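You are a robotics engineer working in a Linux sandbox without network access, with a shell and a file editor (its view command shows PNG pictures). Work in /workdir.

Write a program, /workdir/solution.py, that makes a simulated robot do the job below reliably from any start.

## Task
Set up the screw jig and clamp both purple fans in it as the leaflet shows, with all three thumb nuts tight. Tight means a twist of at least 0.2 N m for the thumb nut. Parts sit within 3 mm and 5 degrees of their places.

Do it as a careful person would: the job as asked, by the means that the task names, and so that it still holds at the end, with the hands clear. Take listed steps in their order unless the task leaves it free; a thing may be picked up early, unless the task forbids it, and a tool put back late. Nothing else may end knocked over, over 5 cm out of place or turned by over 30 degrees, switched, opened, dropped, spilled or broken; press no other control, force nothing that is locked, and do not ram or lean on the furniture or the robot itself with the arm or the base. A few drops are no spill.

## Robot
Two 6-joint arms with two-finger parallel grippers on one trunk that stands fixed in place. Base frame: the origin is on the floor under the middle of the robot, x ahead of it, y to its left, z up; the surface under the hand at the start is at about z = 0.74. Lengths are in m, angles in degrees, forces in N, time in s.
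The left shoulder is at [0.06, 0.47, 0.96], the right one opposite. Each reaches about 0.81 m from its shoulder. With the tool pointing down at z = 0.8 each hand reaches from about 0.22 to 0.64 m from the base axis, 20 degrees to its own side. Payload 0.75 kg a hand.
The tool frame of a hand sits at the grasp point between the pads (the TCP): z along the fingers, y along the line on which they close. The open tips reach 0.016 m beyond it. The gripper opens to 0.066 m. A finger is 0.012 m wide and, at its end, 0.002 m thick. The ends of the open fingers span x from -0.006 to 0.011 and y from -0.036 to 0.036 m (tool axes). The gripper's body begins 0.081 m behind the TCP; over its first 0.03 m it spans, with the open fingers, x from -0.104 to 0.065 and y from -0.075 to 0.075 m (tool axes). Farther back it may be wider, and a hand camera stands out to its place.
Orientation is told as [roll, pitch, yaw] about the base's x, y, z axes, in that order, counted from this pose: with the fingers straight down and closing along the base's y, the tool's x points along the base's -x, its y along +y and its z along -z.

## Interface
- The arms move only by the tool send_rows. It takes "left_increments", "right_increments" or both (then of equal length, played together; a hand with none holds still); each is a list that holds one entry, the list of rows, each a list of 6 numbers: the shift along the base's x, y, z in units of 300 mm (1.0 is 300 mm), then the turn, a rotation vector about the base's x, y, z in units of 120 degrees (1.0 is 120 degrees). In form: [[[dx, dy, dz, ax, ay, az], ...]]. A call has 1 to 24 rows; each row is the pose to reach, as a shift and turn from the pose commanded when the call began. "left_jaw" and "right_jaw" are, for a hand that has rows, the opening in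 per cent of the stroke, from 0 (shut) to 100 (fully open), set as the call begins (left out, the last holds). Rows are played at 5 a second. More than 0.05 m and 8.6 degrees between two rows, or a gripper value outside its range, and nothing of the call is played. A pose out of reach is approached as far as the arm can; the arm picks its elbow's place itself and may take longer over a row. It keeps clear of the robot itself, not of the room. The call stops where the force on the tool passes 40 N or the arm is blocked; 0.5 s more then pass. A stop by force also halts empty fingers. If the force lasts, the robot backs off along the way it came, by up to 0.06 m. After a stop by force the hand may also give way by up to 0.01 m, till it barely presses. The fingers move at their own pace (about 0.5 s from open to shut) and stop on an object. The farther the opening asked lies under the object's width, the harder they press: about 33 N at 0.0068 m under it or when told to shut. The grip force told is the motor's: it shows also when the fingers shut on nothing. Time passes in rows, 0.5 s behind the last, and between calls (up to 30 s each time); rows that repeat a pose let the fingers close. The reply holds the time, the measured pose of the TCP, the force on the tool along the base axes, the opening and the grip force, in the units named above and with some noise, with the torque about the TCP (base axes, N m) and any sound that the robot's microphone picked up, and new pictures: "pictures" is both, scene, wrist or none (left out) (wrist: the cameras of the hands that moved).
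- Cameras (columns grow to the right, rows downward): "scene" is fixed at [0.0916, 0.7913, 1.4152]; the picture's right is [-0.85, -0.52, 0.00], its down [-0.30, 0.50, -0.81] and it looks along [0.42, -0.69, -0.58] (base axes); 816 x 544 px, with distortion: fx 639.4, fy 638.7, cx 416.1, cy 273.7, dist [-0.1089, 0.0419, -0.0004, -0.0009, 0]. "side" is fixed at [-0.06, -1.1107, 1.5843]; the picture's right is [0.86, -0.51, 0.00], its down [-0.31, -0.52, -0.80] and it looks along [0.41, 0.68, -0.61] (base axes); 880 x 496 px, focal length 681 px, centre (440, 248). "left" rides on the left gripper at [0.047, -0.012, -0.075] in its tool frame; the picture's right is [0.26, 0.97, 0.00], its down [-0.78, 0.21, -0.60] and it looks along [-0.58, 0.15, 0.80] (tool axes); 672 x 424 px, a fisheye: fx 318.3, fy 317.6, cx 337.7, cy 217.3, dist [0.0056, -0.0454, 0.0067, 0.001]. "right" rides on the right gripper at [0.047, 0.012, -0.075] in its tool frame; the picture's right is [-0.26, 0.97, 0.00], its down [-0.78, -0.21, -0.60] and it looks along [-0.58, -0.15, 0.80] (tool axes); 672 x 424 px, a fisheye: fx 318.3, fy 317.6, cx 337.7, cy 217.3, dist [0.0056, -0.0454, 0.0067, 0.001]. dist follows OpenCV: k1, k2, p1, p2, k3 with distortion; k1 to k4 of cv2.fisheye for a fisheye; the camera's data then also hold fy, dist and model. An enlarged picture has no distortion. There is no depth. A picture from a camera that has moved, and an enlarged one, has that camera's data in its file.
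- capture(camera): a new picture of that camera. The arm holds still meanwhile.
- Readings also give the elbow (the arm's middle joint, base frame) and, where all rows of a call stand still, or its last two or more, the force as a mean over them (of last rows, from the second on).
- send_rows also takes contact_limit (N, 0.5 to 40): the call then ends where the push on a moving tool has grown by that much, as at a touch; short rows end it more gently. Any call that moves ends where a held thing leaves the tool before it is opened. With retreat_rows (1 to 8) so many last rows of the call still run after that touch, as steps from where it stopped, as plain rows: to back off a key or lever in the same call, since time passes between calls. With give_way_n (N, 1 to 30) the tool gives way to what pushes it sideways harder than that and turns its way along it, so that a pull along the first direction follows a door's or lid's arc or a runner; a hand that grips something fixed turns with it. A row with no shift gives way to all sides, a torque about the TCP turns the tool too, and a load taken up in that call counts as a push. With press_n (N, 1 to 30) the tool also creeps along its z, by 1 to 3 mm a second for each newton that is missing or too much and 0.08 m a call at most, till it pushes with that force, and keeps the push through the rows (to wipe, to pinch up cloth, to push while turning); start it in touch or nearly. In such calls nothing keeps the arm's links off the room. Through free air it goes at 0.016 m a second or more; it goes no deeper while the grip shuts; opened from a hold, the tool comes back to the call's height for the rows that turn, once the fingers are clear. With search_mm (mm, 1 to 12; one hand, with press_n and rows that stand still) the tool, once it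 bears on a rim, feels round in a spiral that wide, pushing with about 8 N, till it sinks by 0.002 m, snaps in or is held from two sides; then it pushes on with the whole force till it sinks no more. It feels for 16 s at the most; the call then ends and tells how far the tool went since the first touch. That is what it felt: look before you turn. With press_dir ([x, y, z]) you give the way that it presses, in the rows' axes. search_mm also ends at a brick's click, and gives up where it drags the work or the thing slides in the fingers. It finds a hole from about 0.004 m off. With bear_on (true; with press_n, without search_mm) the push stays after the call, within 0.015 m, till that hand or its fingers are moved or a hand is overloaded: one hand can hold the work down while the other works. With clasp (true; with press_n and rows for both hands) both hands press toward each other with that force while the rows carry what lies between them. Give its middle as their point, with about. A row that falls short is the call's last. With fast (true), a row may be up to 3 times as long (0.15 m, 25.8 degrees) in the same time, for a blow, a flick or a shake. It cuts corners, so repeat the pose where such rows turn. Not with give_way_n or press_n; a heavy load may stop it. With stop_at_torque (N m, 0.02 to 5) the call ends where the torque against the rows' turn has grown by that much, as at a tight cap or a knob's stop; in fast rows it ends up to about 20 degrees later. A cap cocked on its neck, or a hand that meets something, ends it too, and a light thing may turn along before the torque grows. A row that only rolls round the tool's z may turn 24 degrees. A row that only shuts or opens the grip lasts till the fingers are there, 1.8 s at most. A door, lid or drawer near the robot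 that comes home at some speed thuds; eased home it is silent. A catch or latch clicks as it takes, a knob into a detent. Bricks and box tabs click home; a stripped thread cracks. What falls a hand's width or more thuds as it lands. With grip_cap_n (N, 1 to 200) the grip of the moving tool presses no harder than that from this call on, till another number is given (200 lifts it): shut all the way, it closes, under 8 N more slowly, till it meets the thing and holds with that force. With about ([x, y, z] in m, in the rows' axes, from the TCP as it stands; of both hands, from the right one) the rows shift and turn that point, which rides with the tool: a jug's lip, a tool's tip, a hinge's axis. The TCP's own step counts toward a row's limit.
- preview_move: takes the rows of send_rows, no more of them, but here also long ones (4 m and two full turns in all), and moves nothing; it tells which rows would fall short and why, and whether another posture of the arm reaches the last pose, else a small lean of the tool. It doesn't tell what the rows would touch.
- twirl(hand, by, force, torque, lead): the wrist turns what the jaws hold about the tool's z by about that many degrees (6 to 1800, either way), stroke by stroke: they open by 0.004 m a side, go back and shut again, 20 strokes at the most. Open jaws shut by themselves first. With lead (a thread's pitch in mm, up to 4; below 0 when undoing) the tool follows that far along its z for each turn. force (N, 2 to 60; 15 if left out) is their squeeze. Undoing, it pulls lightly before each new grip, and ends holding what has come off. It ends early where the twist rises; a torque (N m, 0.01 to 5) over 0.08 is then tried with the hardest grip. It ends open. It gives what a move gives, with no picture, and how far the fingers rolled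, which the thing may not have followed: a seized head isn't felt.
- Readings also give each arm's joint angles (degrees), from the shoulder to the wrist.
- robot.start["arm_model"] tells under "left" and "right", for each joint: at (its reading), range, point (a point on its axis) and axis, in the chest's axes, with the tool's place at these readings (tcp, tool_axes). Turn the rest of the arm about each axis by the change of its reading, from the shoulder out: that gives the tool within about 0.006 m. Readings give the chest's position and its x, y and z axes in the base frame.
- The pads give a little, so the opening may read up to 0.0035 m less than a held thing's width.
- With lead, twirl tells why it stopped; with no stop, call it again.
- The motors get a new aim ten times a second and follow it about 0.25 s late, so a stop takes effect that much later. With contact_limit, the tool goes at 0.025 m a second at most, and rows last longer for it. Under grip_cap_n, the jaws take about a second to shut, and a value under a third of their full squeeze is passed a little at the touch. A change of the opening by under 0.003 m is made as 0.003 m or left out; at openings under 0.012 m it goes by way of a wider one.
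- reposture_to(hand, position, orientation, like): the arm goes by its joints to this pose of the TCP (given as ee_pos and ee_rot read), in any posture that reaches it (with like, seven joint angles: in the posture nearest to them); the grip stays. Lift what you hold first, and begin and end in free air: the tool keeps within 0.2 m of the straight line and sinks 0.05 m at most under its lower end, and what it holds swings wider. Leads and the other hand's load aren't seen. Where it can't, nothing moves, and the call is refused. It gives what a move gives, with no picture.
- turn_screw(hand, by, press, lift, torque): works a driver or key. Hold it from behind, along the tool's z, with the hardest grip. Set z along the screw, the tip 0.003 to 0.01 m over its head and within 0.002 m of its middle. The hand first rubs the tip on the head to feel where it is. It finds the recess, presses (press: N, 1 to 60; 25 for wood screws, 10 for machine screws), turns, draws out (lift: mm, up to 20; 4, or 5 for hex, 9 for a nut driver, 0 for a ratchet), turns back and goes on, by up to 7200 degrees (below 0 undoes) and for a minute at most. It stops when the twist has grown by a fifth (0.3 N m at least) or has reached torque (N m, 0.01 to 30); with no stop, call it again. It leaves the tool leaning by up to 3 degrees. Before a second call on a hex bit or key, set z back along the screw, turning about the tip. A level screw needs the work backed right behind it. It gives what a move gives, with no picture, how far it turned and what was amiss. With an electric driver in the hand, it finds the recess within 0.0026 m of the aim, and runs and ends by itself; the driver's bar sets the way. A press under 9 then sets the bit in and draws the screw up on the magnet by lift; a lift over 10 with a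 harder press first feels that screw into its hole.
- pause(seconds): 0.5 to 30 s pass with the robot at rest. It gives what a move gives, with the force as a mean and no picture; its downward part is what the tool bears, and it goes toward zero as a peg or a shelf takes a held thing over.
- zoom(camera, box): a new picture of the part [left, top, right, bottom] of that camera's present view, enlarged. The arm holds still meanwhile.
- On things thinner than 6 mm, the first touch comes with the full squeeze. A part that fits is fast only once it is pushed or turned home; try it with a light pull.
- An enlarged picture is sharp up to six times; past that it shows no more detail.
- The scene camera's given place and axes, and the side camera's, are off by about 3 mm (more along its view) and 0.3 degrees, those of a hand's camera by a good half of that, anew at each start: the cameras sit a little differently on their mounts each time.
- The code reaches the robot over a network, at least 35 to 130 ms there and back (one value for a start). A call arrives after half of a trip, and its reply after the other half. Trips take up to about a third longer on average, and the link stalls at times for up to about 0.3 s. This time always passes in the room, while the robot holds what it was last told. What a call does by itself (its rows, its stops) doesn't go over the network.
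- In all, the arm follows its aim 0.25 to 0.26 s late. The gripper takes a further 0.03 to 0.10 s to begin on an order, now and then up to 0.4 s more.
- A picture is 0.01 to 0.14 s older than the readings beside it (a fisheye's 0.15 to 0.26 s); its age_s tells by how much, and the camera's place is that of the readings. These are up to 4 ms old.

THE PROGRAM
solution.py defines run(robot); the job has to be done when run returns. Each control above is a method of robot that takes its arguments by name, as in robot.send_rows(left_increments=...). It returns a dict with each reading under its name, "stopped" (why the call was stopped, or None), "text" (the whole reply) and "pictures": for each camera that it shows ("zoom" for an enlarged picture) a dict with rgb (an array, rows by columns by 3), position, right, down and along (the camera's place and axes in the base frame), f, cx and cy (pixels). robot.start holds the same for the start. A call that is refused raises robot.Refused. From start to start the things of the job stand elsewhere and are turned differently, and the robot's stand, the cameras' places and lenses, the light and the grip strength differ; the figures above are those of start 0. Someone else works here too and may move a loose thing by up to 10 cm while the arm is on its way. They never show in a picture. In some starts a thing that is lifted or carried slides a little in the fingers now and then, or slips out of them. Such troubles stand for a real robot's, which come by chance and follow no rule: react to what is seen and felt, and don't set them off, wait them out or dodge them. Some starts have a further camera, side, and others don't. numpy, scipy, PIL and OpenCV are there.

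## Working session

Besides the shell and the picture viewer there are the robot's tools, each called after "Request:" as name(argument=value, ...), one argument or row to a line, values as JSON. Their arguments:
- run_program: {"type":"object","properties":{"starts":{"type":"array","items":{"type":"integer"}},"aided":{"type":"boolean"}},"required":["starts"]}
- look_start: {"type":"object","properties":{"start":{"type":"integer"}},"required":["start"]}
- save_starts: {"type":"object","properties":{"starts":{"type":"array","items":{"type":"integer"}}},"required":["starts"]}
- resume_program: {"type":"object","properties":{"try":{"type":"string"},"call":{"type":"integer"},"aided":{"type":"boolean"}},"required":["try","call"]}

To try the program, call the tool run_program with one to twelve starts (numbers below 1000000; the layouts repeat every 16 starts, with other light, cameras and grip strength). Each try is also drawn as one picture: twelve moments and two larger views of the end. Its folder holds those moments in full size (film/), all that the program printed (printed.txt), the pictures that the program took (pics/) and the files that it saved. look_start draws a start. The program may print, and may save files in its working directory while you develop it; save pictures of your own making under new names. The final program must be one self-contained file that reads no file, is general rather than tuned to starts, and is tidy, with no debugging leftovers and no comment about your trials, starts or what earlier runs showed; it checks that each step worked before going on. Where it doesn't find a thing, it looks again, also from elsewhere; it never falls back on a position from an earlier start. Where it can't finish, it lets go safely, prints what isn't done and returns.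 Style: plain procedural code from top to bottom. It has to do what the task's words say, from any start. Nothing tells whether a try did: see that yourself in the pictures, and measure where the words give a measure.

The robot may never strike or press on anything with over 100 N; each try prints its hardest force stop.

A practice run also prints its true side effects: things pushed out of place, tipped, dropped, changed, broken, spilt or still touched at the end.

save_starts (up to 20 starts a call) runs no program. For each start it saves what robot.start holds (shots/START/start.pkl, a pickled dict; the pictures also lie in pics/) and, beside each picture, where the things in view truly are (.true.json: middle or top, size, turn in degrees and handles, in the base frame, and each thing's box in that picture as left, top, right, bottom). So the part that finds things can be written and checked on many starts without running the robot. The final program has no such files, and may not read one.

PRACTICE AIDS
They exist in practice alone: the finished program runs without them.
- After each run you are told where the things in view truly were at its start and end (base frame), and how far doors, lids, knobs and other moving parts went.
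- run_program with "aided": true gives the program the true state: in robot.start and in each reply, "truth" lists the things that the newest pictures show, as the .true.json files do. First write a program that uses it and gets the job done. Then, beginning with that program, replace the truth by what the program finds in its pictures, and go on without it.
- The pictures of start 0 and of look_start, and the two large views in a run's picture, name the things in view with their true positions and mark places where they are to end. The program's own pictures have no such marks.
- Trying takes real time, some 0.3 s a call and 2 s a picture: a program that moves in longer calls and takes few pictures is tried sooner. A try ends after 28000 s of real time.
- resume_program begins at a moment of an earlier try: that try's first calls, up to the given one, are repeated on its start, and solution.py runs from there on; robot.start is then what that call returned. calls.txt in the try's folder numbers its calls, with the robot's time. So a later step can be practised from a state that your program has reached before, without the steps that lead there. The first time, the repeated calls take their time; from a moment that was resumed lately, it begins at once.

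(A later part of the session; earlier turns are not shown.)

Request:
run_program(
  starts=[47,48,49,50,51,52,53,54,55,56,57,58],
  aided=true,
)

```text
start 47: the program ran to its end; ended at 1888 s after 1142 calls; force stops 0; side effects: none; picture: runs/030_start47/film.png
truly, at the start (base frame, m): jig plate middle [0.495, -0.05, 0.781], turned -90.0 degrees; locating pin middle [0.501, 0.123, 0.76], turned -109.0 degrees; guide bush middle [0.368, 0.399, 0.75], turned -89.0 degrees; locating pin middle [0.342, 0.088, 0.76], turned -98.0 degrees; guide bush middle [0.429, 0.12, 0.75], turned 51.0 degrees; locating pin middle [0.545, 0.125, 0.76], turned 86.0 degrees; guide bush middle [0.307, 0.195, 0.75], turned 59.0 degrees; locating pin middle [0.307, 0.322, 0.76], turned -126.0 degrees; guide bush middle [0.418, 0.284, 0.75], turned -151.0 degrees; handle saddle middle [0.33, -0.25, 0.749], turned 91.0 degrees; purple hand fan middle [0.561, 0.2, 0.761], turned -90.0 degrees; spacer sleeve middle [0.385, -0.344, 0.756], turned 9.0 degrees; handle saddle middle [0.415, -0.582, 0.749], turned -3.0 degrees; purple hand fan middle [0.547, 0.336, 0.761], turned -83.0 degrees; spacer sleeve middle [0.378, -0.494, 0.756], turned -82.0 degrees; tail stop middle [0.476, -0.429, 0.75], turned 19.0 degrees
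truly, at the end (base frame, m): jig plate middle [0.488, -0.057, 0.781], turned -92.0 degrees; locating pin middle [0.579, -0.084, 0.766], turned -126.0 degrees; guide bush middle [0.429, 0.018, 0.801], turned -166.0 degrees; locating pin middle [0.577, -0.159, 0.766], turned -129.0 degrees; guide bush middle [0.424, -0.127, 0.801], turned 107.0 degrees; locating pin middle [0.584, 0.039, 0.766], turned 122.0 degrees; guide bush middle [0.425, -0.106, 0.801], turned -64.0 degrees; locating pin middle [0.581, -0.035, 0.766], turned 93.0 degrees; guide bush middle [0.429, -0.003, 0.801], turned 159.0 degrees; handle saddle middle [0.429, 0.008, 0.767], turned 88.0 degrees; purple hand fan middle [0.494, -0.118, 0.779], turned -92.0 degrees; spacer sleeve middle [0.431, 0.064, 0.774], turned 143.0 degrees; handle saddle middle [0.424, -0.116, 0.767], turned 88.0 degrees; purple hand fan middle [0.497, 0.005, 0.779], turned -92.0 degrees; spacer sleeve middle [0.422, -0.172, 0.774], turned -46.0 degrees; tail stop middle [0.392, -0.053, 0.768], turned 88.0 degrees
Done: both fans are clamped in the jig and all three thumb nuts are tight.

start 48: the program ran to its end; ended at 1977 s after 1227 calls; force stops 0; side effects: none; picture: runs/030_start48/film.png
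truly, at the start (base frame, m): jig plate middle [0.495, 0.0, 0.781], turned -90.0 degrees; locating pin middle [0.548, 0.468, 0.76], turned 149.0 degrees; guide bush middle [0.34, 0.17, 0.75], turned 151.0 degrees; locating pin middle [0.314, 0.029, 0.76], turned -155.0 degrees; guide bush middle [0.425, 0.279, 0.75], turned 39.0 degrees; locating pin middle [0.593, 0.438, 0.76], turned 56.0 degrees; guide bush middle [0.302, 0.292, 0.75], turned 91.0 degrees; locating pin middle [0.342, 0.08, 0.76], turned -16.0 degrees; guide bush middle [0.422, 0.181, 0.75], turned -6.0 degrees; handle saddle middle [0.311, -0.113, 0.749], turned 21.0 degrees; purple hand fan middle [0.56, 0.241, 0.761], turned -91.0 degrees; spacer sleeve middle [0.39, -0.437, 0.756], turned -13.0 degrees; handle saddle middle [0.347, -0.495, 0.749], turned 120.0 degrees; purple hand fan middle [0.55, 0.36, 0.761], turned -90.0 degrees; spacer sleeve middle [0.546, -0.443, 0.756], turned 153.0 degrees; tail stop middle [0.449, -0.306, 0.75], turned -5.0 degrees
truly, at the end (base frame, m): jig plate middle [0.489, 0.005, 0.781], turned -88.0 degrees; locating pin middle [0.579, 0.108, 0.766], turned 85.0 degrees; guide bush middle [0.427, 0.054, 0.801], turned 152.0 degrees; locating pin middle [0.582, -0.016, 0.766], turned 129.0 degrees; guide bush middle [0.43, -0.049, 0.801], turned -73.0 degrees; locating pin middle [0.581, 0.033, 0.766], turned -73.0 degrees; guide bush middle [0.426, 0.075, 0.801], turned 36.0 degrees; locating pin middle [0.585, -0.091, 0.766], turned -44.0 degrees; guide bush middle [0.431, -0.07, 0.801], turned -73.0 degrees; handle saddle middle [0.43, -0.058, 0.767], turned 92.0 degrees; purple hand fan middle [0.498, -0.056, 0.779], turned -88.0 degrees; spacer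 sleeve middle [0.432, -0.114, 0.774], turned 33.0 degrees; handle saddle middle [0.426, 0.065, 0.767], turned 92.0 degrees; purple hand fan middle [0.495, 0.067, 0.779], turned -88.0 degrees; spacer sleeve middle [0.424, 0.122, 0.774], turned -39.0 degrees; tail stop middle [0.393, 0.002, 0.768], turned 92.0 degrees
Done: both fans are clamped in the jig and all three thumb nuts are tight.

start 49: the program ran to its end; ended at 2020 s after 1156 calls; force stops 0; side effects: none; picture: runs/030_start49/film.png
truly, at the start (base frame, m): jig plate middle [0.495, 0.05, 0.781], turned -90.0 degrees; locating pin middle [0.357, 0.523, 0.76], turned 93.0 degrees; guide bush middle [0.548, 0.538, 0.75], turned -21.0 degrees; locating pin middle [0.418, 0.233, 0.76], turned 105.0 degrees; guide bush middle [0.455, 0.41, 0.75], turned -1.0 degrees; locating pin middle [0.305, 0.133, 0.76], turned 155.0 degrees; guide bush middle [0.334, 0.013, 0.75], turned 167.0 degrees; locating pin middle [0.671, 0.177, 0.76], turned 72.0 degrees; guide bush middle [0.326, 0.061, 0.75], turned 8.0 degrees; handle saddle middle [0.425, -0.432, 0.749], turned -53.0 degrees; purple hand fan middle [0.565, 0.289, 0.761], turned -86.0 degrees; spacer sleeve middle [0.548, -0.37, 0.756], turned -168.0 degrees; handle saddle middle [0.331, -0.219, 0.749], turned -106.0 degrees; purple hand fan middle [0.585, 0.428, 0.761], turned -90.0 degrees; spacer sleeve middle [0.638, -0.388, 0.756], turned -147.0 degrees; tail stop middle [0.688, -0.353, 0.75], turned -83.0 degrees
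truly, at the end (base frame, m): jig plate middle [0.491, 0.05, 0.781], turned -89.0 degrees; locating pin middle [0.58, 0.152, 0.766], turned 134.0 degrees; guide bush middle [0.43, -0.003, 0.801], turned -82.0 degrees; locating pin middle [0.582, 0.077, 0.766], turned 167.0 degrees; guide bush middle [0.428, 0.1, 0.801], turned -50.0 degrees; locating pin middle [0.586, -0.047, 0.766], turned 103.0 degrees; guide bush middle [0.431, -0.024, 0.801], turned 148.0 degrees; locating pin middle [0.584, 0.028, 0.766], turned 63.0 degrees; guide bush middle [0.428, 0.121, 0.801], turned 10.0 degrees; handle saddle middle [0.428, 0.111, 0.767], turned -89.0 degrees; purple hand fan middle [0.501, -0.012, 0.779], turned -89.0 degrees; spacer sleeve middle [0.426, 0.167, 0.774], turned -87.0 degrees; handle saddle middle [0.431, -0.013, 0.767], turned -89.0 degrees; purple hand fan middle [0.497, 0.112, 0.779], turned -89.0 degrees; spacer sleeve middle [0.432, -0.069, 0.774], turned -98.0 degrees; tail stop middle [0.394, 0.048, 0.768], turned -89.0 degrees
Done: both fans are clamped in the jig and all three thumb nuts are tight.

start 50: the program ran to its end; ended at 1920 s after 1145 calls; force stops 0; side effects: none; picture: runs/030_start50/film.png
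truly, at the start (base frame, m): jig plate middle [0.495, 0.0, 0.781], turned -90.0 degrees; locating pin middle [0.426, 0.187, 0.76], turned -79.0 degrees; guide bush middle [0.423, 0.368, 0.75], turned -95.0 degrees; locating pin middle [0.42, 0.284, 0.76], turned 100.0 degrees; guide bush middle [0.38, 0.177, 0.75], turned -64.0 degrees; locating pin middle [0.302, -0.003, 0.76], turned 152.0 degrees; guide bush middle [0.305, 0.131, 0.75], turned 146.0 degrees; locating pin middle [0.421, 0.424, 0.76], turned -152.0 degrees; guide bush middle [0.322, 0.434, 0.75], turned -92.0 degrees; handle saddle middle [0.332, -0.099, 0.749], turned -124.0 degrees; purple hand fan middle [0.559, 0.225, 0.761], turned -94.0 degrees; spacer sleeve middle [0.312, -0.25, 0.756], turned -55.0 degrees; handle saddle middle [0.505, -0.49, 0.749], turned 180.0 degrees; purple hand fan middle [0.544, 0.347, 0.761], turned -89.0 degrees; spacer sleeve middle [0.48, -0.326, 0.756], turned -156.0 degrees; tail stop middle [0.605, -0.505, 0.75], turned 78.0 degrees
truly, at the end (base frame, m): jig plate middle [0.488, 0.007, 0.781], turned -88.0 degrees; locating pin middle [0.581, -0.015, 0.766], turned 27.0 degrees; guide bush middle [0.424, 0.056, 0.801], turned -133.0 degrees; locating pin middle [0.579, 0.035, 0.766], turned -167.0 degrees; guide bush middle [0.428, -0.047, 0.801], turned -7.0 degrees; locating pin middle [0.584, -0.089, 0.766], turned 104.0 degrees; guide bush middle [0.429, -0.068, 0.801], turned 129.0 degrees; locating pin middle [0.576, 0.11, 0.766], turned -83.0 degrees; guide bush middle [0.424, 0.077, 0.801], turned 173.0 degrees; handle saddle middle [0.424, 0.066, 0.767], turned -88.0 degrees; purple hand fan middle [0.498, -0.056, 0.779], turned -88.0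 degrees; spacer sleeve middle [0.431, -0.113, 0.774], turned -32.0 degrees; handle saddle middle [0.429, -0.058, 0.767], turned -88.0 degrees; purple hand fan middle [0.494, 0.069, 0.779], turned -88.0 degrees; spacer sleeve middle [0.422, 0.122, 0.774], turned 3.0 degrees; tail stop middle [0.391, 0.003, 0.768], turned 92.0 degrees
Done: both fans are clamped in the jig and all three thumb nuts are tight.

start 51: the program ran to its end; ended at 1970 s after 1197 calls; force stops 0; side effects: none; picture: runs/030_start51/film.png
truly, at the start (base frame, m): jig plate middle [0.56, -0.054, 0.781], turned -90.0 degrees; locating pin middle [0.411, 0.399, 0.76], turned 179.0 degrees; guide bush middle [0.477, 0.34, 0.75], turned -114.0 degrees; locating pin middle [0.479, 0.117, 0.76], turned -95.0 degrees; guide bush middle [0.393, 0.129, 0.75], turned 4.0 degrees; locating pin middle [0.355, 0.167, 0.76], turned 65.0 degrees; guide bush middle [0.471, 0.151, 0.75], turned 34.0 degrees; locating pin middle [0.391, 0.081, 0.76], turned -166.0 degrees; guide bush middle [0.476, 0.236, 0.75], turned -119.0 degrees; handle saddle middle [0.543, -0.3, 0.749], turned 171.0 degrees; purple hand fan middle [0.6, 0.185, 0.761], turned -90.0 degrees; spacer sleeve middle [0.392, -0.402, 0.756], turned -46.0 degrees; handle saddle middle [0.435, -0.312, 0.749], turned 24.0 degrees; purple hand fan middle [0.616, 0.353, 0.761], turned -62.0 degrees; spacer sleeve middle [0.544, -0.511, 0.756], turned -63.0 degrees; tail stop middle [0.615, -0.378, 0.75], turned -175.0 degrees
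truly, at the end (base frame, m): jig plate middle [0.552, -0.06, 0.781], turned -91.0 degrees; locating pin middle [0.645, 0.039, 0.766], turned -79.0 degrees; guide bush middle [0.491, 0.013, 0.801], turned -62.0 degrees; locating pin middle [0.644, -0.036, 0.766], turned -102.0 degrees; guide bush middle [0.489, -0.131, 0.801], turned 51.0 degrees; locating pin middle [0.644, -0.085, 0.766], turned 34.0 degrees; guide bush middle [0.49, -0.11, 0.801], turned 104.0 degrees; locating pin middle [0.643, -0.16, 0.766], turned 139.0 degrees; guide bush middle [0.491, -0.008, 0.801], turned -47.0 degrees; handle saddle middle [0.491, 0.003, 0.767], turned -91.0 degrees; purple hand fan middle [0.561, 0.002, 0.779], turned -90.0 degrees; spacer sleeve middle [0.489, -0.177, 0.774], turned 0.0 degrees; handle saddle middle [0.489, -0.121, 0.767], turned 90.0 degrees; purple hand fan middle [0.557, -0.12, 0.779], turned -90.0 degrees; spacer sleeve middle [0.492, 0.059, 0.774], turned -99.0 degrees; tail stop middle [0.455, -0.058, 0.768], turned -91.0 degrees
Done: both fans are clamped in the jig and all three thumb nuts are tight.

start 52: the program ran to its end; ended at 2343 s after 1369 calls; force stops 0; side effects: none; picture: runs/030_start52/film.png
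truly, at the start (base frame, m): jig plate middle [0.528, 0.007, 0.781], turned -5.0 degrees; locating pin middle [0.311, 0.442, 0.76], turned -170.0 degrees; guide bush middle [0.511, 0.44, 0.75], turned -151.0 degrees; locating pin middle [0.452, 0.34, 0.76], turned -75.0 degrees; guide bush middle [0.438, 0.434, 0.75], turned -167.0 degrees; locating pin middle [0.402, 0.173, 0.76], turned 78.0 degrees; guide bush middle [0.551, 0.464, 0.75], turned 43.0 degrees; locating pin middle [0.331, 0.073, 0.76], turned 49.0 degrees; guide bush middle [0.306, 0.287, 0.75], turned 27.0 degrees; handle saddle middle [0.313, -0.092, 0.749], turned -129.0 degrees; purple hand fan middle [0.546, 0.212, 0.761], turned -90.0 degrees; spacer sleeve middle [0.297, -0.192, 0.756], turned 19.0 degrees; handle saddle middle [0.585, -0.453, 0.749], turned 116.0 degrees; purple hand fan middle [0.619, 0.348, 0.761], turned -88.0 degrees; spacer sleeve middle [0.631, -0.16, 0.756], turned -147.0 degrees; tail stop middle [0.392, -0.318, 0.75], turned -1.0 degrees
truly, at the end (base frame, m): jig plate middle [0.521, 0.01, 0.781], turned -4.0 degrees; locating pin middle [0.429, 0.11, 0.766], turned 165.0 degrees; guide bush middle [0.589, -0.056, 0.801], turned -168.0 degrees; locating pin middle [0.503, 0.104, 0.766], turned -105.0 degrees; guide bush middle [0.568, -0.054, 0.801], turned 101.0 degrees; locating pin middle [0.552, 0.101, 0.766], turned -31.0 degrees; guide bush middle [0.466, -0.047, 0.801], turned -79.0 degrees; locating pin middle [0.627, 0.096, 0.766], turned -38.0 degrees; guide bush middle [0.445, -0.046, 0.801], turned -79.0 degrees; handle saddle middle [0.455, -0.047, 0.767], turned 176.0 degrees; purple hand fan middle [0.585, 0.013, 0.779], turned -4.0 degrees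; spacer sleeve middle [0.399, -0.043, 0.774], turned 0.0 degrees; handle saddle middle [0.579, -0.055, 0.767], turned 176.0 degrees; purple hand fan middle [0.461, 0.02, 0.779], turned -4.0 degrees; spacer sleeve middle [0.635, -0.059, 0.774], turned -172.0 degrees; tail stop middle [0.515, -0.086, 0.768], turned 176.0 degrees
Done: both fans are clamped in the jig and all three thumb nuts are tight.

start 53: the program ran to its end; ended at 1876 s after 1121 calls; force stops 0; side effects: none; picture: runs/030_start53/film.png
truly, at the start (base frame, m): jig plate middle [0.445, 0.15, 0.781], turned -90.0 degrees; locating pin middle [0.257, 0.47, 0.76], turned -24.0 degrees; guide bush middle [0.376, 0.352, 0.75], turned 176.0 degrees; locating pin middle [0.624, 0.3, 0.76], turned 25.0 degrees; guide bush middle [0.276, 0.29, 0.75], turned -126.0 degrees; locating pin middle [0.242, 0.504, 0.76], turned -71.0 degrees; guide bush middle [0.325, 0.573, 0.75], turned 106.0 degrees; locating pin middle [0.272, 0.237, 0.76], turned -53.0 degrees; guide bush middle [0.283, 0.1, 0.75], turned 122.0 degrees; handle saddle middle [0.273, -0.014, 0.749], turned 67.0 degrees; purple hand fan middle [0.522, 0.393, 0.761], turned -94.0 degrees; spacer sleeve middle [0.493, -0.193, 0.756], turned -165.0 degrees; handle saddle middle [0.283, -0.322, 0.749], turned -12.0 degrees; purple hand fan middle [0.471, 0.522, 0.761], turned -93.0 degrees; spacer sleeve middle [0.29, -0.094, 0.756], turned 66.0 degrees; tail stop middle [0.476, -0.237, 0.75], turned -6.0 degrees
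truly, at the end (base frame, m): jig plate middle [0.444, 0.15, 0.781], turned -90.0 degrees; locating pin middle [0.536, 0.174, 0.766], turned 118.0 degrees; guide bush middle [0.382, 0.201, 0.801], turned 144.0 degrees; locating pin middle [0.536, 0.05, 0.766], turned -5.0 degrees; guide bush middle [0.382, 0.077, 0.801], turned -135.0 degrees; locating pin middle [0.536, 0.249, 0.766], turned 125.0 degrees; guide bush middle [0.382, 0.222, 0.801], turned 16.0 degrees; locating pin middle [0.536, 0.125, 0.766], turned -78.0 degrees; guide bush middle [0.382, 0.098, 0.801], turned 114.0 degrees; handle saddle middle [0.382, 0.212, 0.767], turned 90.0 degrees; purple hand fan middle [0.452, 0.088, 0.779], turned -90.0 degrees; spacer sleeve middle [0.382, 0.031, 0.774], turned -135.0 degrees; handle saddle middle [0.382, 0.088, 0.767], turned -90.0 degrees; purple hand fan middle [0.452, 0.212, 0.779], turned -90.0 degrees; spacer sleeve middle [0.382, 0.267, 0.774], turned 64.0 degrees; tail stop middle [0.347, 0.149, 0.768], turned 90.0 degrees
Done: both fans are clamped in the jig and all three thumb nuts are tight.

start 54: the program ran to its end; ended at 1925 s after 1191 calls; force stops 0; side effects: none; picture: runs/030_start54/film.png
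truly, at the start (base frame, m): jig plate middle [0.545, -0.05, 0.781], turned -90.0 degrees; locating pin middle [0.395, -0.045, 0.76], turned -87.0 degrees; guide bush middle [0.35, 0.181, 0.75], turned -65.0 degrees; locating pin middle [0.358, 0.038, 0.76], turned 35.0 degrees; guide bush middle [0.484, 0.235, 0.75], turned -159.0 degrees; locating pin middle [0.365, -0.094, 0.76], turned 68.0 degrees; guide bush middle [0.394, 0.367, 0.75], turned -106.0 degrees; locating pin middle [0.471, 0.346, 0.76], turned 19.0 degrees; guide bush middle [0.359, -0.033, 0.75], turned -133.0 degrees; handle saddle middle [0.623, -0.517, 0.749], turned 43.0 degrees; purple hand fan middle [0.607, 0.178, 0.761], turned -88.0 degrees; spacer sleeve middle [0.444, -0.275, 0.756], turned 28.0 degrees; handle saddle middle [0.365, -0.163, 0.749], turned -130.0 degrees; purple hand fan middle [0.618, 0.316, 0.761], turned -84.0 degrees; spacer sleeve middle [0.625, -0.351, 0.756], turned -64.0 degrees; tail stop middle [0.526, -0.394, 0.75], turned 1.0 degrees
truly, at the end (base frame, m): jig plate middle [0.541, -0.051, 0.781], turned -90.0 degrees; locating pin middle [0.634, -0.075, 0.766], turned -11.0 degrees; guide bush middle [0.48, -0.102, 0.801], turned -14.0 degrees; locating pin middle [0.634, -0.151, 0.766], turned -11.0 degrees; guide bush middle [0.48, 0.001, 0.801], turned 106.0 degrees; locating pin middle [0.634, -0.027, 0.766], turned 146.0 degrees; guide bush middle [0.48, 0.022, 0.801], turned 166.0 degrees; locating pin middle [0.634, 0.048, 0.766], turned -122.0 degrees; guide bush middle [0.48, -0.123, 0.801], turned -151.0 degrees; handle saddle middle [0.48, 0.011, 0.767], turned 90.0 degrees; purple hand fan middle [0.55, -0.113, 0.779], turned -90.0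 degrees; spacer sleeve middle [0.48, -0.169, 0.774], turned 47.0 degrees; handle saddle middle [0.48, -0.113, 0.767], turned -90.0 degrees; purple hand fan middle [0.55, 0.011, 0.779], turned -90.0 degrees; spacer sleeve middle [0.48, 0.068, 0.774], turned -61.0 degrees; tail stop middle [0.445, -0.051, 0.768], turned 90.0 degrees
Done: both fans are clamped in the jig and all three thumb nuts are tight.

start 55: the program ran to its end; ended at 1904 s after 1166 calls; force stops 0; side effects: none; picture: runs/030_start55/film.png
truly, at the start (base frame, m): jig plate middle [0.445, 0.05, 0.781], turned -90.0 degrees; locating pin middle [0.413, 0.402, 0.76], turned 63.0 degrees; guide bush middle [0.241, 0.291, 0.75], turned 55.0 degrees; locating pin middle [0.397, 0.503, 0.76], turned -166.0 degrees; guide bush middle [0.357, 0.228, 0.75], turned -44.0 degrees; locating pin middle [0.354, 0.478, 0.76], turned -45.0 degrees; guide bush middle [0.254, 0.363, 0.75], turned 2.0 degrees; locating pin middle [0.281, 0.193, 0.76], turned -7.0 degrees; guide bush middle [0.386, 0.349, 0.75], turned 41.0 degrees; handle saddle middle [0.292, -0.334, 0.749], turned 45.0 degrees; purple hand fan middle [0.518, 0.281, 0.761], turned -92.0 degrees; spacer sleeve middle [0.493, -0.293, 0.756], turned 14.0 degrees; handle saddle middle [0.286, -0.421, 0.749], turned 27.0 degrees; purple hand fan middle [0.554, 0.42, 0.761], turned -90.0 degrees; spacer sleeve middle [0.281, -0.252, 0.756], turned -116.0 degrees; tail stop middle [0.476, -0.404, 0.75], turned -150.0 degrees
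truly, at the end (base frame, m): jig plate middle [0.443, 0.049, 0.781], turned -89.0 degrees; locating pin middle [0.537, -0.049, 0.766], turned -78.0 degrees; guide bush middle [0.381, 0.121, 0.801], turned 173.0 degrees; locating pin middle [0.536, 0.026, 0.766], turned 35.0 degrees; guide bush middle [0.383, -0.023, 0.801], turned -98.0 degrees; locating pin middle [0.535, 0.15, 0.766], turned -100.0 degrees; guide bush middle [0.381, 0.1, 0.801], turned 138.0 degrees; locating pin middle [0.536, 0.075, 0.766], turned 32.0 degrees; guide bush middle [0.382, -0.002, 0.801], turned -24.0 degrees; handle saddle middle [0.381, 0.111, 0.767], turned -90.0 degrees; purple hand fan middle [0.453, -0.013, 0.779], turned -89.0 degrees; spacer sleeve middle [0.381, 0.167, 0.774], turned -37.0 degrees; handle saddle middle [0.382, -0.013, 0.767], turned 91.0 degrees; purple hand fan middle [0.451, 0.111, 0.779], turned -89.0 degrees; spacer sleeve middle [0.383, -0.069, 0.774], turned -121.0 degrees; tail stop middle [0.347, 0.048, 0.768], turned -89.0 degrees
Done: both fans are clamped in the jig and all three thumb nuts are tight.

start 56: the program ran to its end; ended at 1984 s after 1200 calls; force stops 0; side effects: none; picture: runs/030_start56/film.png
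truly, at the start (base frame, m): jig plate middle [0.482, -0.092, 0.781], turned 14.0 degrees; locating pin middle [0.446, 0.298, 0.76], turned 86.0 degrees; guide bush middle [0.426, 0.126, 0.75], turned 73.0 degrees; locating pin middle [0.3, 0.122, 0.76], turned 176.0 degrees; guide bush middle [0.329, 0.334, 0.75], turned 139.0 degrees; locating pin middle [0.718, 0.139, 0.76], turned 148.0 degrees; guide bush middle [0.456, 0.266, 0.75], turned -177.0 degrees; locating pin middle [0.432, 0.089, 0.76], turned 155.0 degrees; guide bush middle [0.529, 0.391, 0.75], turned -78.0 degrees; handle saddle middle [0.372, -0.346, 0.749], turned 90.0 degrees; purple hand fan middle [0.55, 0.135, 0.761], turned -90.0 degrees; spacer sleeve middle [0.641, -0.389, 0.756], turned -109.0 degrees; handle saddle middle [0.44, -0.477, 0.749], turned -19.0 degrees; purple hand fan middle [0.635, 0.282, 0.761], turned -105.0 degrees; spacer sleeve middle [0.384, -0.525, 0.756], turned 44.0 degrees; tail stop middle [0.724, -0.563, 0.75], turned 93.0 degrees
truly, at the end (base frame, m): jig plate middle [0.475, -0.104, 0.781], turned 10.0 degrees; locating pin middle [0.434, -0.018, 0.766], turned 78.0 degrees; guide bush middle [0.557, -0.152, 0.801], turned 55.0 degrees; locating pin middle [0.483, -0.009, 0.766], turned 164.0 degrees; guide bush middle [0.415, -0.177, 0.801], turned 14.0 degrees; locating pin middle [0.361, -0.031, 0.766], turned 49.0 degrees; guide bush middle [0.536, -0.155, 0.801], turned 112.0 degrees; locating pin middle [0.556, 0.004, 0.766], turned -121.0 degrees; guide bush middle [0.435, -0.173, 0.801], turned 114.0 degrees; handle saddle middle [0.424, -0.175, 0.767], turned 10.0 degrees; purple hand fan middle [0.534, -0.086, 0.779], turned 10.0 degrees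; spacer sleeve middle [0.601, -0.144, 0.774], turned -88.0 degrees; handle saddle middle [0.546, -0.154, 0.767], turned 10.0 degrees; purple hand fan middle [0.412, -0.108, 0.779], turned 10.0 degrees; spacer sleeve middle [0.369, -0.185, 0.774], turned 92.0 degrees; tail stop middle [0.492, -0.199, 0.768], turned -170.0 degrees
Done: both fans are clamped in the jig and all three thumb nuts are tight.

start 57: the program ran to its end; ended at 1845 s after 1109 calls; force stops 0; side effects: none; picture: runs/030_start57/film.png
truly, at the start (base frame, m): jig plate middle [0.495, 0.05, 0.781], turned -90.0 degrees; locating pin middle [0.51, 0.473, 0.76], turned 146.0 degrees; guide bush middle [0.39, 0.235, 0.75], turned 48.0 degrees; locating pin middle [0.316, 0.467, 0.76], turned 176.0 degrees; guide bush middle [0.473, 0.381, 0.75], turned 20.0 degrees; locating pin middle [0.668, 0.162, 0.76], turned 124.0 degrees; guide bush middle [0.335, 0.52, 0.75], turned -64.0 degrees; locating pin middle [0.332, 0.111, 0.76], turned -106.0 degrees; guide bush middle [0.653, 0.124, 0.75], turned -36.0 degrees; handle saddle middle [0.321, -0.086, 0.749], turned -51.0 degrees; purple hand fan middle [0.524, 0.284, 0.761], turned -87.0 degrees; spacer sleeve middle [0.384, -0.325, 0.756], turned -142.0 degrees; handle saddle middle [0.371, -0.232, 0.749], turned -96.0 degrees; purple hand fan middle [0.635, 0.432, 0.761], turned -91.0 degrees; spacer sleeve middle [0.37, -0.381, 0.756], turned 149.0 degrees; tail stop middle [0.631, -0.294, 0.75], turned 177.0 degrees
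truly, at the end (base frame, m): jig plate middle [0.49, 0.056, 0.781], turned -88.0 degrees; locating pin middle [0.581, 0.084, 0.766], turned -9.0 degrees; guide bush middle [0.43, 0.002, 0.801], turned 47.0 degrees; locating pin middle [0.579, 0.158, 0.766], turned 58.0 degrees; guide bush middle [0.431, -0.019, 0.801], turned 1.0 degrees; locating pin middle [0.583, 0.035, 0.766], turned 104.0 degrees; guide bush middle [0.427, 0.105, 0.801], turned -133.0 degrees; locating pin middle [0.586, -0.04, 0.766], turned -166.0 degrees; guide bush middle [0.426, 0.126, 0.801], turned -115.0 degrees; handle saddle middle [0.426, 0.115, 0.767], turned -88.0 degrees; purple hand fan middle [0.501, -0.006, 0.779], turned -88.0 degrees; spacer sleeve middle [0.424, 0.171, 0.774], turned -88.0 degrees; handle saddle middle [0.431, -0.009, 0.767], turned -88.0 degrees; purple hand fan middle [0.496, 0.117, 0.779], turned -88.0 degrees; spacer sleeve middle [0.433, -0.064, 0.774], turned -177.0 degrees; tail stop middle [0.393, 0.052, 0.768], turned -88.0 degrees
Done: both fans are clamped in the jig and all three thumb nuts are tight.

start 58: the program ran to its end; ended at 1846 s after 1095 calls; force stops 0; side effects: none; picture: runs/030_start58/film.png
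truly, at the start (base frame, m): jig plate middle [0.395, 0.0, 0.781], turned -90.0 degrees; locating pin middle [0.327, 0.235, 0.76], turned -138.0 degrees; guide bush middle [0.281, 0.439, 0.75], turned -45.0 degrees; locating pin middle [0.196, 0.235, 0.76], turned 51.0 degrees; guide bush middle [0.242, 0.171, 0.75], turned -139.0 degrees; locating pin middle [0.236, 0.424, 0.76], turned 8.0 degrees; guide bush middle [0.224, 0.114, 0.75], turned 106.0 degrees; locating pin middle [0.279, 0.477, 0.76], turned -147.0 degrees; guide bush middle [0.228, 0.05, 0.75], turned 174.0 degrees; handle saddle middle [0.212, -0.022, 0.749], turned 175.0 degrees; purple hand fan middle [0.448, 0.234, 0.761], turned -90.0 degrees; spacer sleeve middle [0.238, -0.075, 0.756], turned 26.0 degrees; handle saddle middle [0.318, -0.525, 0.749], turned -17.0 degrees; purple hand fan middle [0.448, 0.366, 0.761], turned -75.0 degrees; spacer sleeve middle [0.558, -0.108, 0.756], turned -147.0 degrees; tail stop middle [0.357, -0.342, 0.75], turned -21.0 degrees
truly, at the end (base frame, m): jig plate middle [0.393, -0.002, 0.781], turned -91.0 degrees; locating pin middle [0.484, -0.103, 0.766], turned 100.0 degrees; guide bush middle [0.332, 0.05, 0.801], turned -80.0 degrees; locating pin middle [0.487, 0.096, 0.766], turned 123.0 degrees; guide bush middle [0.331, -0.053, 0.801], turned -69.0 degrees; locating pin middle [0.486, 0.021, 0.766], turned 81.0 degrees; guide bush middle [0.332, 0.071, 0.801], turned -142.0 degrees; locating pin middle [0.485, -0.028, 0.766], turned 57.0 degrees; guide bush middle [0.33, -0.074, 0.801], turned 45.0 degrees; handle saddle middle [0.332, 0.06, 0.767], turned -91.0 degrees; purple hand fan middle [0.4, -0.065, 0.779], turned -91.0 degrees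; spacer sleeve middle [0.333, 0.116, 0.774], turned 112.0 degrees; handle saddle middle [0.331, -0.063, 0.767], turned 90.0 degrees; purple hand fan middle [0.4, 0.06, 0.779], turned -91.0 degrees; spacer sleeve middle [0.33, -0.12, 0.774], turned -146.0 degrees; tail stop middle [0.297, -0.001, 0.768], turned 89.0 degrees
Done: both fans are clamped in the jig and all three thumb nuts are tight.
```

```bash
cd /workdir; grep -h UNDO runs/030_*/log.txt | sed 's/^\[[0-9 ]*\] UNDO //; s/,//g' | cut -c1-170
```

```text
left 0.0 26.2 [-18 -23 -32 -30 -23 -23 -19 -17 -12 -7 -8 -8 -3 -7 -8 -7 -7 -7 -9 -6 -3 -6] [-1 4 4 4 4 5]
right 45.0 26.2 [-45 -31 -25 -32 -35 -34 -12 -9 -28 -27 -36 -33 -31 -11 -4 -20 1 -22 -18 -16 -11 -19] [22 17 16 23 24 17]
right 0.0 26.7 [-28 -26 -20 -12 -13 -10 -13 -4 -9 -3 -4 -2 -3 -2 0 -3 -2 0 -5 -2 -3 -5] [3 3 7 2 2 3]
left 0.0 26.2 [-42 -40 -35 -29 -29 -23 -19 -9 -11 -16 -11 -10 -8 -10 -10 -6 -11 -11 -6 -11 -9 -5] [7 1 0 2 2 4]
left 45.0 25.8 [-26 -33 -32 -22 -21 -22 -25 -20 -17 -3 -9 1 -11 -10 -11 -16 -14 -11 -18 -17 -22 -16] [17 13 17 15 14 11]
right 0.0 26.2 [-39 -35 -26 -22 -23 -15 -6 -12 -10 -8 -8 -2 -7 -4 -4 -4 -6 -4 -6 -1 -3 -3] [3 6 1 4 2 1]
left 0.0 26.2 [-41 -35 -32 -25 -27 -20 -14 -21 -28 -40 -31 -28 -22 -16 -11 -15 -14 -5 -2 -8 -5 0] [7 10 11 12 6 7]
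left 35.0 26.2 [-46 -27 -37 -30 -29 -21 -18 -22 -16 -11 -11 -11 -12 -11 -12 -9 -13 -3 -14 -9 -14 -13] [12 14 12 12 15 12]
right 0.0 26.2 [-17 -23 -29 -40 -41 -33 -29 -30 -21 -12 -16 -11 -13 -8 -8 -6 -7 -6 -7 -7 -6 -1] [7 8 1 9 9 5]
left 0.0 26.5 [-13 -24 -32 -35 -36 -30 -22 -19 -18 -15 -14 -10 -10 -12 -6 -7 -8 -5 -9 -10 -4 0] [4 4 -1 3 1 4]
left 45.0 26.2 [-38 -37 -44 -27 -30 -26 -14 -19 -21 -20 -3 -4 0 -11 -13 -12 -16 -11 -13 -12 -14 -15] [12 16 17 17 7 16]
right 0.0 26.2 [-39 -36 -28 -24 -21 -17 -14 -14 -7 -10 -3 -5 -5 0 -4 -8 -1 -4 0 -6 -3 -4] [2 3 2 3 1 2]
right 45.0 26.2 [-11 -26 -50 -49 -37 -32 -46 -38 -21 -19 -27 -9 -5 -6 -7 -15 -12 -7 -15 -19 -15 -9] [16 18 19 16 14 16]
left 30.0 26.2 [-9 -15 -32 -39 -37 -35 -24 -24 -16 -15 -10 -13 -10 -8 -5 -8 -5 -5 -9 -9 -7 -8] [10 7 10 3 3 6]
right 0.0 26.2 [-46 -38 -37 -35 -26 -23 -22 -13 -6 -14 -2 -3 -5 -6 -1 -8 -1 -8 -4 -1 -2 -2] [4 2 4 8 3 1]
left 40.0 26.8 [-46 -37 -35 -27 -23 -28 -21 -17 -14 -12 -5 -7 -11 -11 -11 -8 -15 -9 -10 -12 -15 -10] [19 12 14 14 14 15]
right 50.0 26.2 [-31 -40 -32 -31 -41 -33 -22 -31 -12 -11 -3 -9 -9 -8 -14 -9 -11 -11 -8 -5 -14 -14] [10 9 10 15 14 15]
right 0.0 26.2 [-16 -9 -23 -36 -39 -28 -23 -25 -19 -18 -13 -6 -9 -8 -7 -3 -6 -4 -7 -4 -4 -7] [6 5 1 2 2 5]
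left 0.0 26.2 [-22 -20 -19 -27 -35 -30 -35 -24 -25 -21 -18 -14 -13 -13 -11 -9 -6 1 -9 -7 -9 -8] [7 3 8 8 6 -3]
left 0.0 26.2 [-11 -25 -26 -37 -37 -33 -28 -25 -21 -25 -20 -15 -15 -10 -14 -10 -10 -13 -9 -9 -9 -8] [6 8 13 7 10 16]
left 0.0 26.2 [-43 -44 -36 -35 -25 -22 -19 -16 -9 -13 -6 -7 -10 -2 -11 -2 0 -2 -3 -7 -5 -6] [3 6 6 4 1 1]
left 30.0 26.4 [-21 -31 -30 -32 -31 -23 -21 -14 -15 -5 5 -5 -4 -4 -5 -4 -2 -8 -8 -4 -8 -7] [6 9 10 9 5 5]
right 45.0 26.4 [-23 -19 -26 -25 -29 -26 -15 -23 -24 -21 -18 -16 -23 -11 -13 -26 -17 -15 -16 -15 -11 -17] [21 22 21 20 18 19]
right 0.0 26.7 [-25 -21 -18 -17 -10 -6 -8 -5 -3 -1 -11 -3 -3 -2 1 1 -5 -4 -2 -8 -6 -6] [2 7 5 4 5 3]
left 0.0 26.5 [-31 -28 -29 -18 -16 -16 -14 -16 -22 -27 -41 -36 -28 -21 -23 -15 -12 -9 -8 -9 -6 -6] [8 2 12 8 10 10]
left 30.0 26.5 [-29 -18 -17 -24 -30 -38 -33 -37 -28 -20 -24 -13 -7 -4 -6 -15 -15 -7 -9 -17 -12 -13] [10 11 12 5 7 16]
right 0.0 26.9 [-15 -17 -15 -24 -38 -37 -31 -30 -24 -23 -21 -14 -7 -25 -36 -37 -32 -20 -28 -19 -16 -14] [33 28 21 24 19 10]
right 45.0 26.3 [-57 -38 -36 -25 -41 -24 -20 -23 -20 -11 -7 -7 -3 -2 -8 -10 -8 -10 -12 -13 -11 -18] [11 8 10 12 9 11]
right 30.0 26.8 [-41 -37 -33 -35 -3 -12 -23 -15 -12 -10 -12 -9 -5 -3 -9 -9 -7 -9 -12 -6 -7 -7] [10 10 10 15 10 10]
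right 0.0 26.3 [-46 -47 -40 -30 -20 -19 -19 -17 -14 -11 -5 -4 -8 -6 -4 -9 -6 -4 -2 0 -2 -2] [4 7 11 5 3 5]
left 0.0 26.4 [-36 -37 -36 -20 -25 -11 -16 -9 -25 -29 -34 -27 -22 -21 -17 -13 -9 -9 -4 -9 1 -6] [6 8 7 9 9 12]
left 45.0 26.0 [-37 -25 -29 -27 -20 -12 -16 -27 -39 -31 -13 -6 -6 -12 -11 -16 -19 -14 -12 -14 -17 -14] [18 21 22 23 19 20]
right 0.0 26.4 [-24 -16 -18 -9 -24 -29 -36 -36 -33 -27 -21 -14 -10 -11 -11 -9 -5 -6 -2 -2 -3 -5] [4 6 6 7 4 11]
left 0.0 26.3 [-37 -40 -34 -32 -22 -21 -15 -12 -13 -10 -5 -5 -8 -4 -6 -5 -8 -1 -2 -10 -3 -6] [0 1 6 4 9 4]
right 30.0 26.5 [-45 -36 -30 -30 -35 -21 -19 -14 -13 -13 -7 -8 -9 -13 -2 -6 -10 -10 -9 -10 -10 -4] [14 13 12 12 17 13]
right 0.0 26.2 [-25 -47 -39 -36 -37 -28 -26 -21 -11 -15 -10 -9 -5 -7 -11 -5 1 -10 -3 -2 0 -4] [-1 -2 4 3 8 4]
```

```bash
cd /workdir; python3 dev/sum.py 030 brief | sed 's/held0.6[0-9]\/[01]mm\/[01]d,\? \?//g; s/\[\]//g' | cut -c1-12,60-520
```

```text
030_start47 1:pinL40w4[held0.97/4mm/6d] 368:bridR10w6[nothome] 702:tigh[NOTE nut again]
030_start48 :pinL40[held0.62/8mm/19d, nothome, FAILED while holding 10.6, held0.97/8mm/18d] 251:fanL19w8[held0.75/10mm/9d, nothome] 488:clamR30w7[nothome, FAILED while holding 41.4] 610:nutR0
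030_start49 :tailR30w9[nothome] 279:sleeR0>[loc0.01] 303:sleeL10w7 503:clamL40w4 576:nutR10
030_start50 9:bridR20w4 432:bushL0w1[held0.95/2mm/5d] 693:tigh[NOTE nut again]
030_start51 6:fanL45>w2 240:fanR45w2[check0.79/2.8] 356:bridR20w5 476:clamR55[way-7] 570:tigh[NOTE nut again]
030_start52 9:saddR40[held0.83/2mm/4d] 161:saddR10[loc0.01] 209:fanL0>[held0.63/2mm/1d, ] 256:fanL0w12[held0.61/4mm/3d, nothome, held0.59/7mm/4d, nothome, FAILED while holding 35.3, nothome, loc0.66] 319:fanL0w2[held0.67/2mm/1d, check0.68/2.4] 346:sleeR40w4 375:sleeR10w6 595:clamL30w5
030_start53 pinL20w4[held0.87/5mm/9d, nothome] 171:saddR30w5 250:fanL0[loc0.68] 398:bushL0w3[held0.92/2mm/5d] 420:bushL0w3[held0.97/2mm/6d] 466:clamL10w4[nothome] 568:nutL10w1
030_start54 :tailR10[check0.97/3.8] 295:sleeR40w6 480:clamR50[way-16]
030_start55 :pinL30w1[held0.57/7mm/1d, nothome, held0.91/7mm/1d, held0.00/0mm/0d] 230:fanL20w1[loc0.66] 449:clamR40w6[nothome]
030_start56 2:tail[NOTE no plan] 254:fanL10>[nothome] 301:sleeR30w5 628:tigh[NOTE nut again]
030_start57 2:sleeR10[loc0.00] 345:bridR30w4 552:nutR10
030_start58 pinL45w3[held0.97/2mm/5d] 125:pinL20[loc0.61, check0.46/0.3] 168:saddR0w4 242:fanL0[check0.77/2.6] 346:bridR10w1[seek] 460:clamR20w5 490:nutR30w1[held0.77/1mm/6d] 534:nutR0[held0.64/0mm/2d]
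```

```bash
cd /workdir; cat > dev/r6.py <<'E'
import sys,re,glob,numpy as np
for run in sys.argv[1:]:
  for f in sorted(glob.glob('runs/%s*/log.txt'%run)):
    out=[];und=[]
    for l in open(f):
        if 'MARK tighten' in l: out.append([])
        elif ' arc ' in l: out[-1].append('<'+l.split('arc ')[1].strip()+'>')
        elif 'JOB' in l: out.append([])
        elif 'UNDO' in l: und.append(l.split('UNDO')[1].strip().replace(',',''))
        elif '  nut ' in l and 'check' not in l and out: out[-1].append('|')
        elif 'STOPPED' in l and out: out[-1].append('S')
        elif ' stroke ' in l:
            v=[float(x) for x in re.findall(r'-?\d+\.?\d*',l)]; out[-1].append('%d'%v[6]+('g%.0f'%v[3] if abs(v[3]-26.5)>1 else ''))
    print(f[5:16])
    for k,o in enumerate(out[:3]): print('  ',[x for x in o if x[0]=='<'],' '.join(o[-34:]).replace(' | ','|'),'  ## undo',min(map(int,re.findall(r'-?\d+',und[k].split('[')[1]))) if k<len(und) else '',und[k].split('] [')[1] if k<len(und) else '')
E
python3 dev/r6.py 030 | cut -c1-210
```

```text
030_start47
   ['<left 41 0.0>'] <left 41 0.0>|2|4|8|0|7|5|2|3|6|11 34|29|30   ## undo -32 -1 4 4 4 4 5]
   ['<right 20 45.0>', '<right 20 45.0>'] 15|17|9 7 0 10 17 15 13|15 10 5 15 15 18 18|24 33|18 23 29|32 24 33|46|46   ## undo -45 22 17 16 23 24 17]
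   ['<right 41 0.0>'] 0 7 1 -1 0 6 -2 4 0 3 4 2 4|9 5 9 2 1 6 4 3 0 2 0 0 5 15|36|34|37   ## undo -28 3 3 7 2 2 3]
030_start48
   ['<left 41 0.0>'] <left 41 0.0>|1|1|3|2|4|6|4|6|5|7 7 3 7 26 47|47|50   ## undo -42 7 1 0 2 2 4]
   ['<left 15 45.0>'] 4 9 10|16 8 10 8 10|9 8 6 10 15|13 7 6 8 17|12 5 6 12 17|29 41|39|36   ## undo -33 17 13 17 15 14 11]
   ['<right 41 0.0>'] 7 6 6 2 5 4 1 4 -2 5|9 3 3 2 5 8 3 6 3 9 7 3 4 4|14 2 15 40|51|48   ## undo -39 3 6 1 4 2 1]
030_start49
   ['<left 41 0.0>'] 2|8|7|4|10|7|6 5 2 3 4 4 4 3 3 6 7 9 5 7|7 27 39|43|51   ## undo -41 7 10 11 12 6 7]
   ['<left 19 35.0>'] 9|7|7|7|6|7|8|10 11 2 5 9 10|8 12 2 9 14 26|42|21 43|43   ## undo -46 12 14 12 12 15 12]
   ['<right 41 0.0>'] 6 6 0 7 3 4 4 4 -2 4 7|7 7 6 4 4 5 5 5 6 6 2 4 5 5|27 43|27 45|29   ## undo -41 7 8 1 9 9 5]
030_start50
   ['<left 41 0.0>'] <left 41 0.0>|7|4|1|2|2|3|0|0|4|8 0 3 6 27 18 42|28|22 45   ## undo -36 4 4 -1 3 1 4]
   ['<left 16 45.0>', '<left 16 45.0>'] | 11|18 7 5 13 18|19|12|8 11 2 10 11|13 10 6 17 22|24 31 26 28 40|35|41   ## undo -44 12 16 17 17 7 16]
   ['<right 41 0.0>'] | 1|6|2|-1|11 10 4 6 7 2 6 0 4 1 3 6 7 3|9 7 1 12 24 32|31|34   ## undo -39 2 3 2 3 1 2]
030_start51
   ['<right 13 45.0>', '<right 13 45.0>'] <right 13 45.0>|11|10|11|11|10 5 11 16|8 -1 10 15|10 -2 12 13|11 11 22 37|34|30 54   ## undo -50 16 18 19 16 14 16]
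   ['<left 26 30.0>'] 9|12|12|12|14|13|11 5 8 0 3 9 9 9 10|12 8 6 6 25 58|13 42|27 35   ## undo -39 10 7 10 3 3 6]
   ['<right 41 0.0>'] | 5|0|4|1|4|-2|10 9 4 7 4 3 5 1 1 2 2 1 6 1|21 45|44|49   ## undo -46 4 2 4 8 3 1]
030_start52
   ['<left 23 40.0>'] 10|16|13|9|14|13|12|10|9 17 9 4 9 11 8 13|15 15 20 31 34|54|41   ## undo -46 19 12 14 14 14 15]
   ['<right 12 50.0>'] 11 0 11 12|9 0 7 13|10 -10 12 9|12 -5 10 8|12 4 9 10|13 12 34|28 47|19 46   ## undo -41 10 9 10 15 14 15]
   ['<right 41 0.0>'] | 2|5|2|3|-2|-5|5 5 4 4 8 5 5 9 3 3 6 4 6 9|28|25 42|31   ## undo -39 6 5 1 2 2 5]
030_start53
   ['<left 41 0.0>'] 2|2|-1|1|4|8 5 7 7 3 2 2 1 9 6 8 5 2 5|11 19 40|21 42|27 42   ## undo -35 7 3 8 8 6 -3]
   ['<left 41 0.0>'] | 2|2|3|2|6|3 -2 4 4 4 1 6 0 2 8 5 5 5 12|16 27 39|16 48|29   ## undo -37 6 8 13 7 10 16]
   ['<left 41 0.0>'] 6|2|-1|1|0|7 4 5 4 6 2 5 6 5 2 6 6 0 4|4 7 9 12 30|43|47   ## undo -44 3 6 6 4 1 1]
030_start54
   ['<left 29 30.0>'] | 13|15 7 5 2 4 11 11 9 10 12|10 14 5 2 2 7 11 12 12 18|30 20 50|22 31|24 47   ## undo -32 6 9 10 9 5 5]
   ['<right 14 45.0>'] 13|14 3 7 12 11|13 6 6 15 12|11 6 10 14 15|12 7 5 14 15|15 11 19 38|38|42   ## undo -29 21 22 21 20 18 19]
   ['<right 41 0.0>'] 5 8 7 6 7 3 4 6 6 10 6 8 8|8 3 8 6 4 7 10 4 5 4 4 6 8 17|34|28|30   ## undo -25 2 7 5 4 5 3]
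030_start55
   ['<left 41 0.0>'] 0 -1 -7 0 -1 1 3 2 8 8 11 3 7 4|1 1 8 9 29|27 21 25|20 16 26|36|34|34   ## undo -41 8 2 12 8 10 10]
   ['<left 25 30.0>'] | 10 9 3 6 4 7 9 14|16 5 3 0 7 11 11 22|25 28 25 21 22 30 39|9 26 32|12 23 42   ## undo -38 10 11 12 5 7 16]
   ['<right 41 0.0>'] 4 6 8 4 9 7 6 1 7 4 3 7 7|8 8 4 4 11 19 14 10 15 23 18 25 17 30|8 30|17 29   ## undo -38 33 28 21 24 19 10]
030_start56
   ['<right 19 45.0>', '<right 19 45.0>'] 17 15|18 12 1 10 15 12|17 12 -8 13 13 12|<right 19 45.0>|13 14 2 12 16 14|17 21 27 57|52|59   ## undo -57 11 8 10 12 9 11]
   ['<right 27 30.0>'] | 7|11|11|7|13|13 10 11 5 3 5 9 10 11|10 8 4 4 5 9 18 20 33|33|43   ## undo -41 10 10 10 15 10 10]
   ['<right 41 0.0>'] | 3|3|1|-1|2|1|10 11 7 7 5 0 2 4 2 5 0 3 -1 9|22 49|51|47   ## undo -47 4 7 11 5 3 5]
030_start57
   ['<left 41 0.0>'] | 3|7|6|7|5|5|2 3 1 1 2 6 2 2 3 3 3 8 6 5|11 31|47|44   ## undo -37 6 8 7 9 9 12]
   ['<left 19 45.0>'] | 13|12|12|12|15|14|15|15 13 -4 13 8 10|21 11 3 11 23 22|36|37|51   ## undo -39 18 21 22 23 19 20]
   ['<right 41 0.0>'] 2|6|0|0|4|-1 5 4 4 7 4 7 6 4 2 3 5 2 2|10 23 47|14 48|12 33   ## undo -36 4 6 6 7 4 11]
030_start58
   ['<left 41 0.0>'] 7|2|4|4|9|2 7 1 5 0 5 2 6 4 5 2 5 4 0|3 3 1 14 32|42|42   ## undo -40 0 1 6 4 9 4]
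   ['<right 24 30.0>'] | 7|10|7|16|11|9|11|16 16 7 3 12 5 10 11|9 10 9 2 20 33|39|51   ## undo -45 14 13 12 12 17 13]
   ['<right 41 0.0>'] 7 3 7 4 3 8 8|10 4 2 4 2 1 1 1 2 8 4 9 9 11|11 6 8 4 12 23 51|32|37   ## undo -47 -1 -2 4 3 8 4]
```

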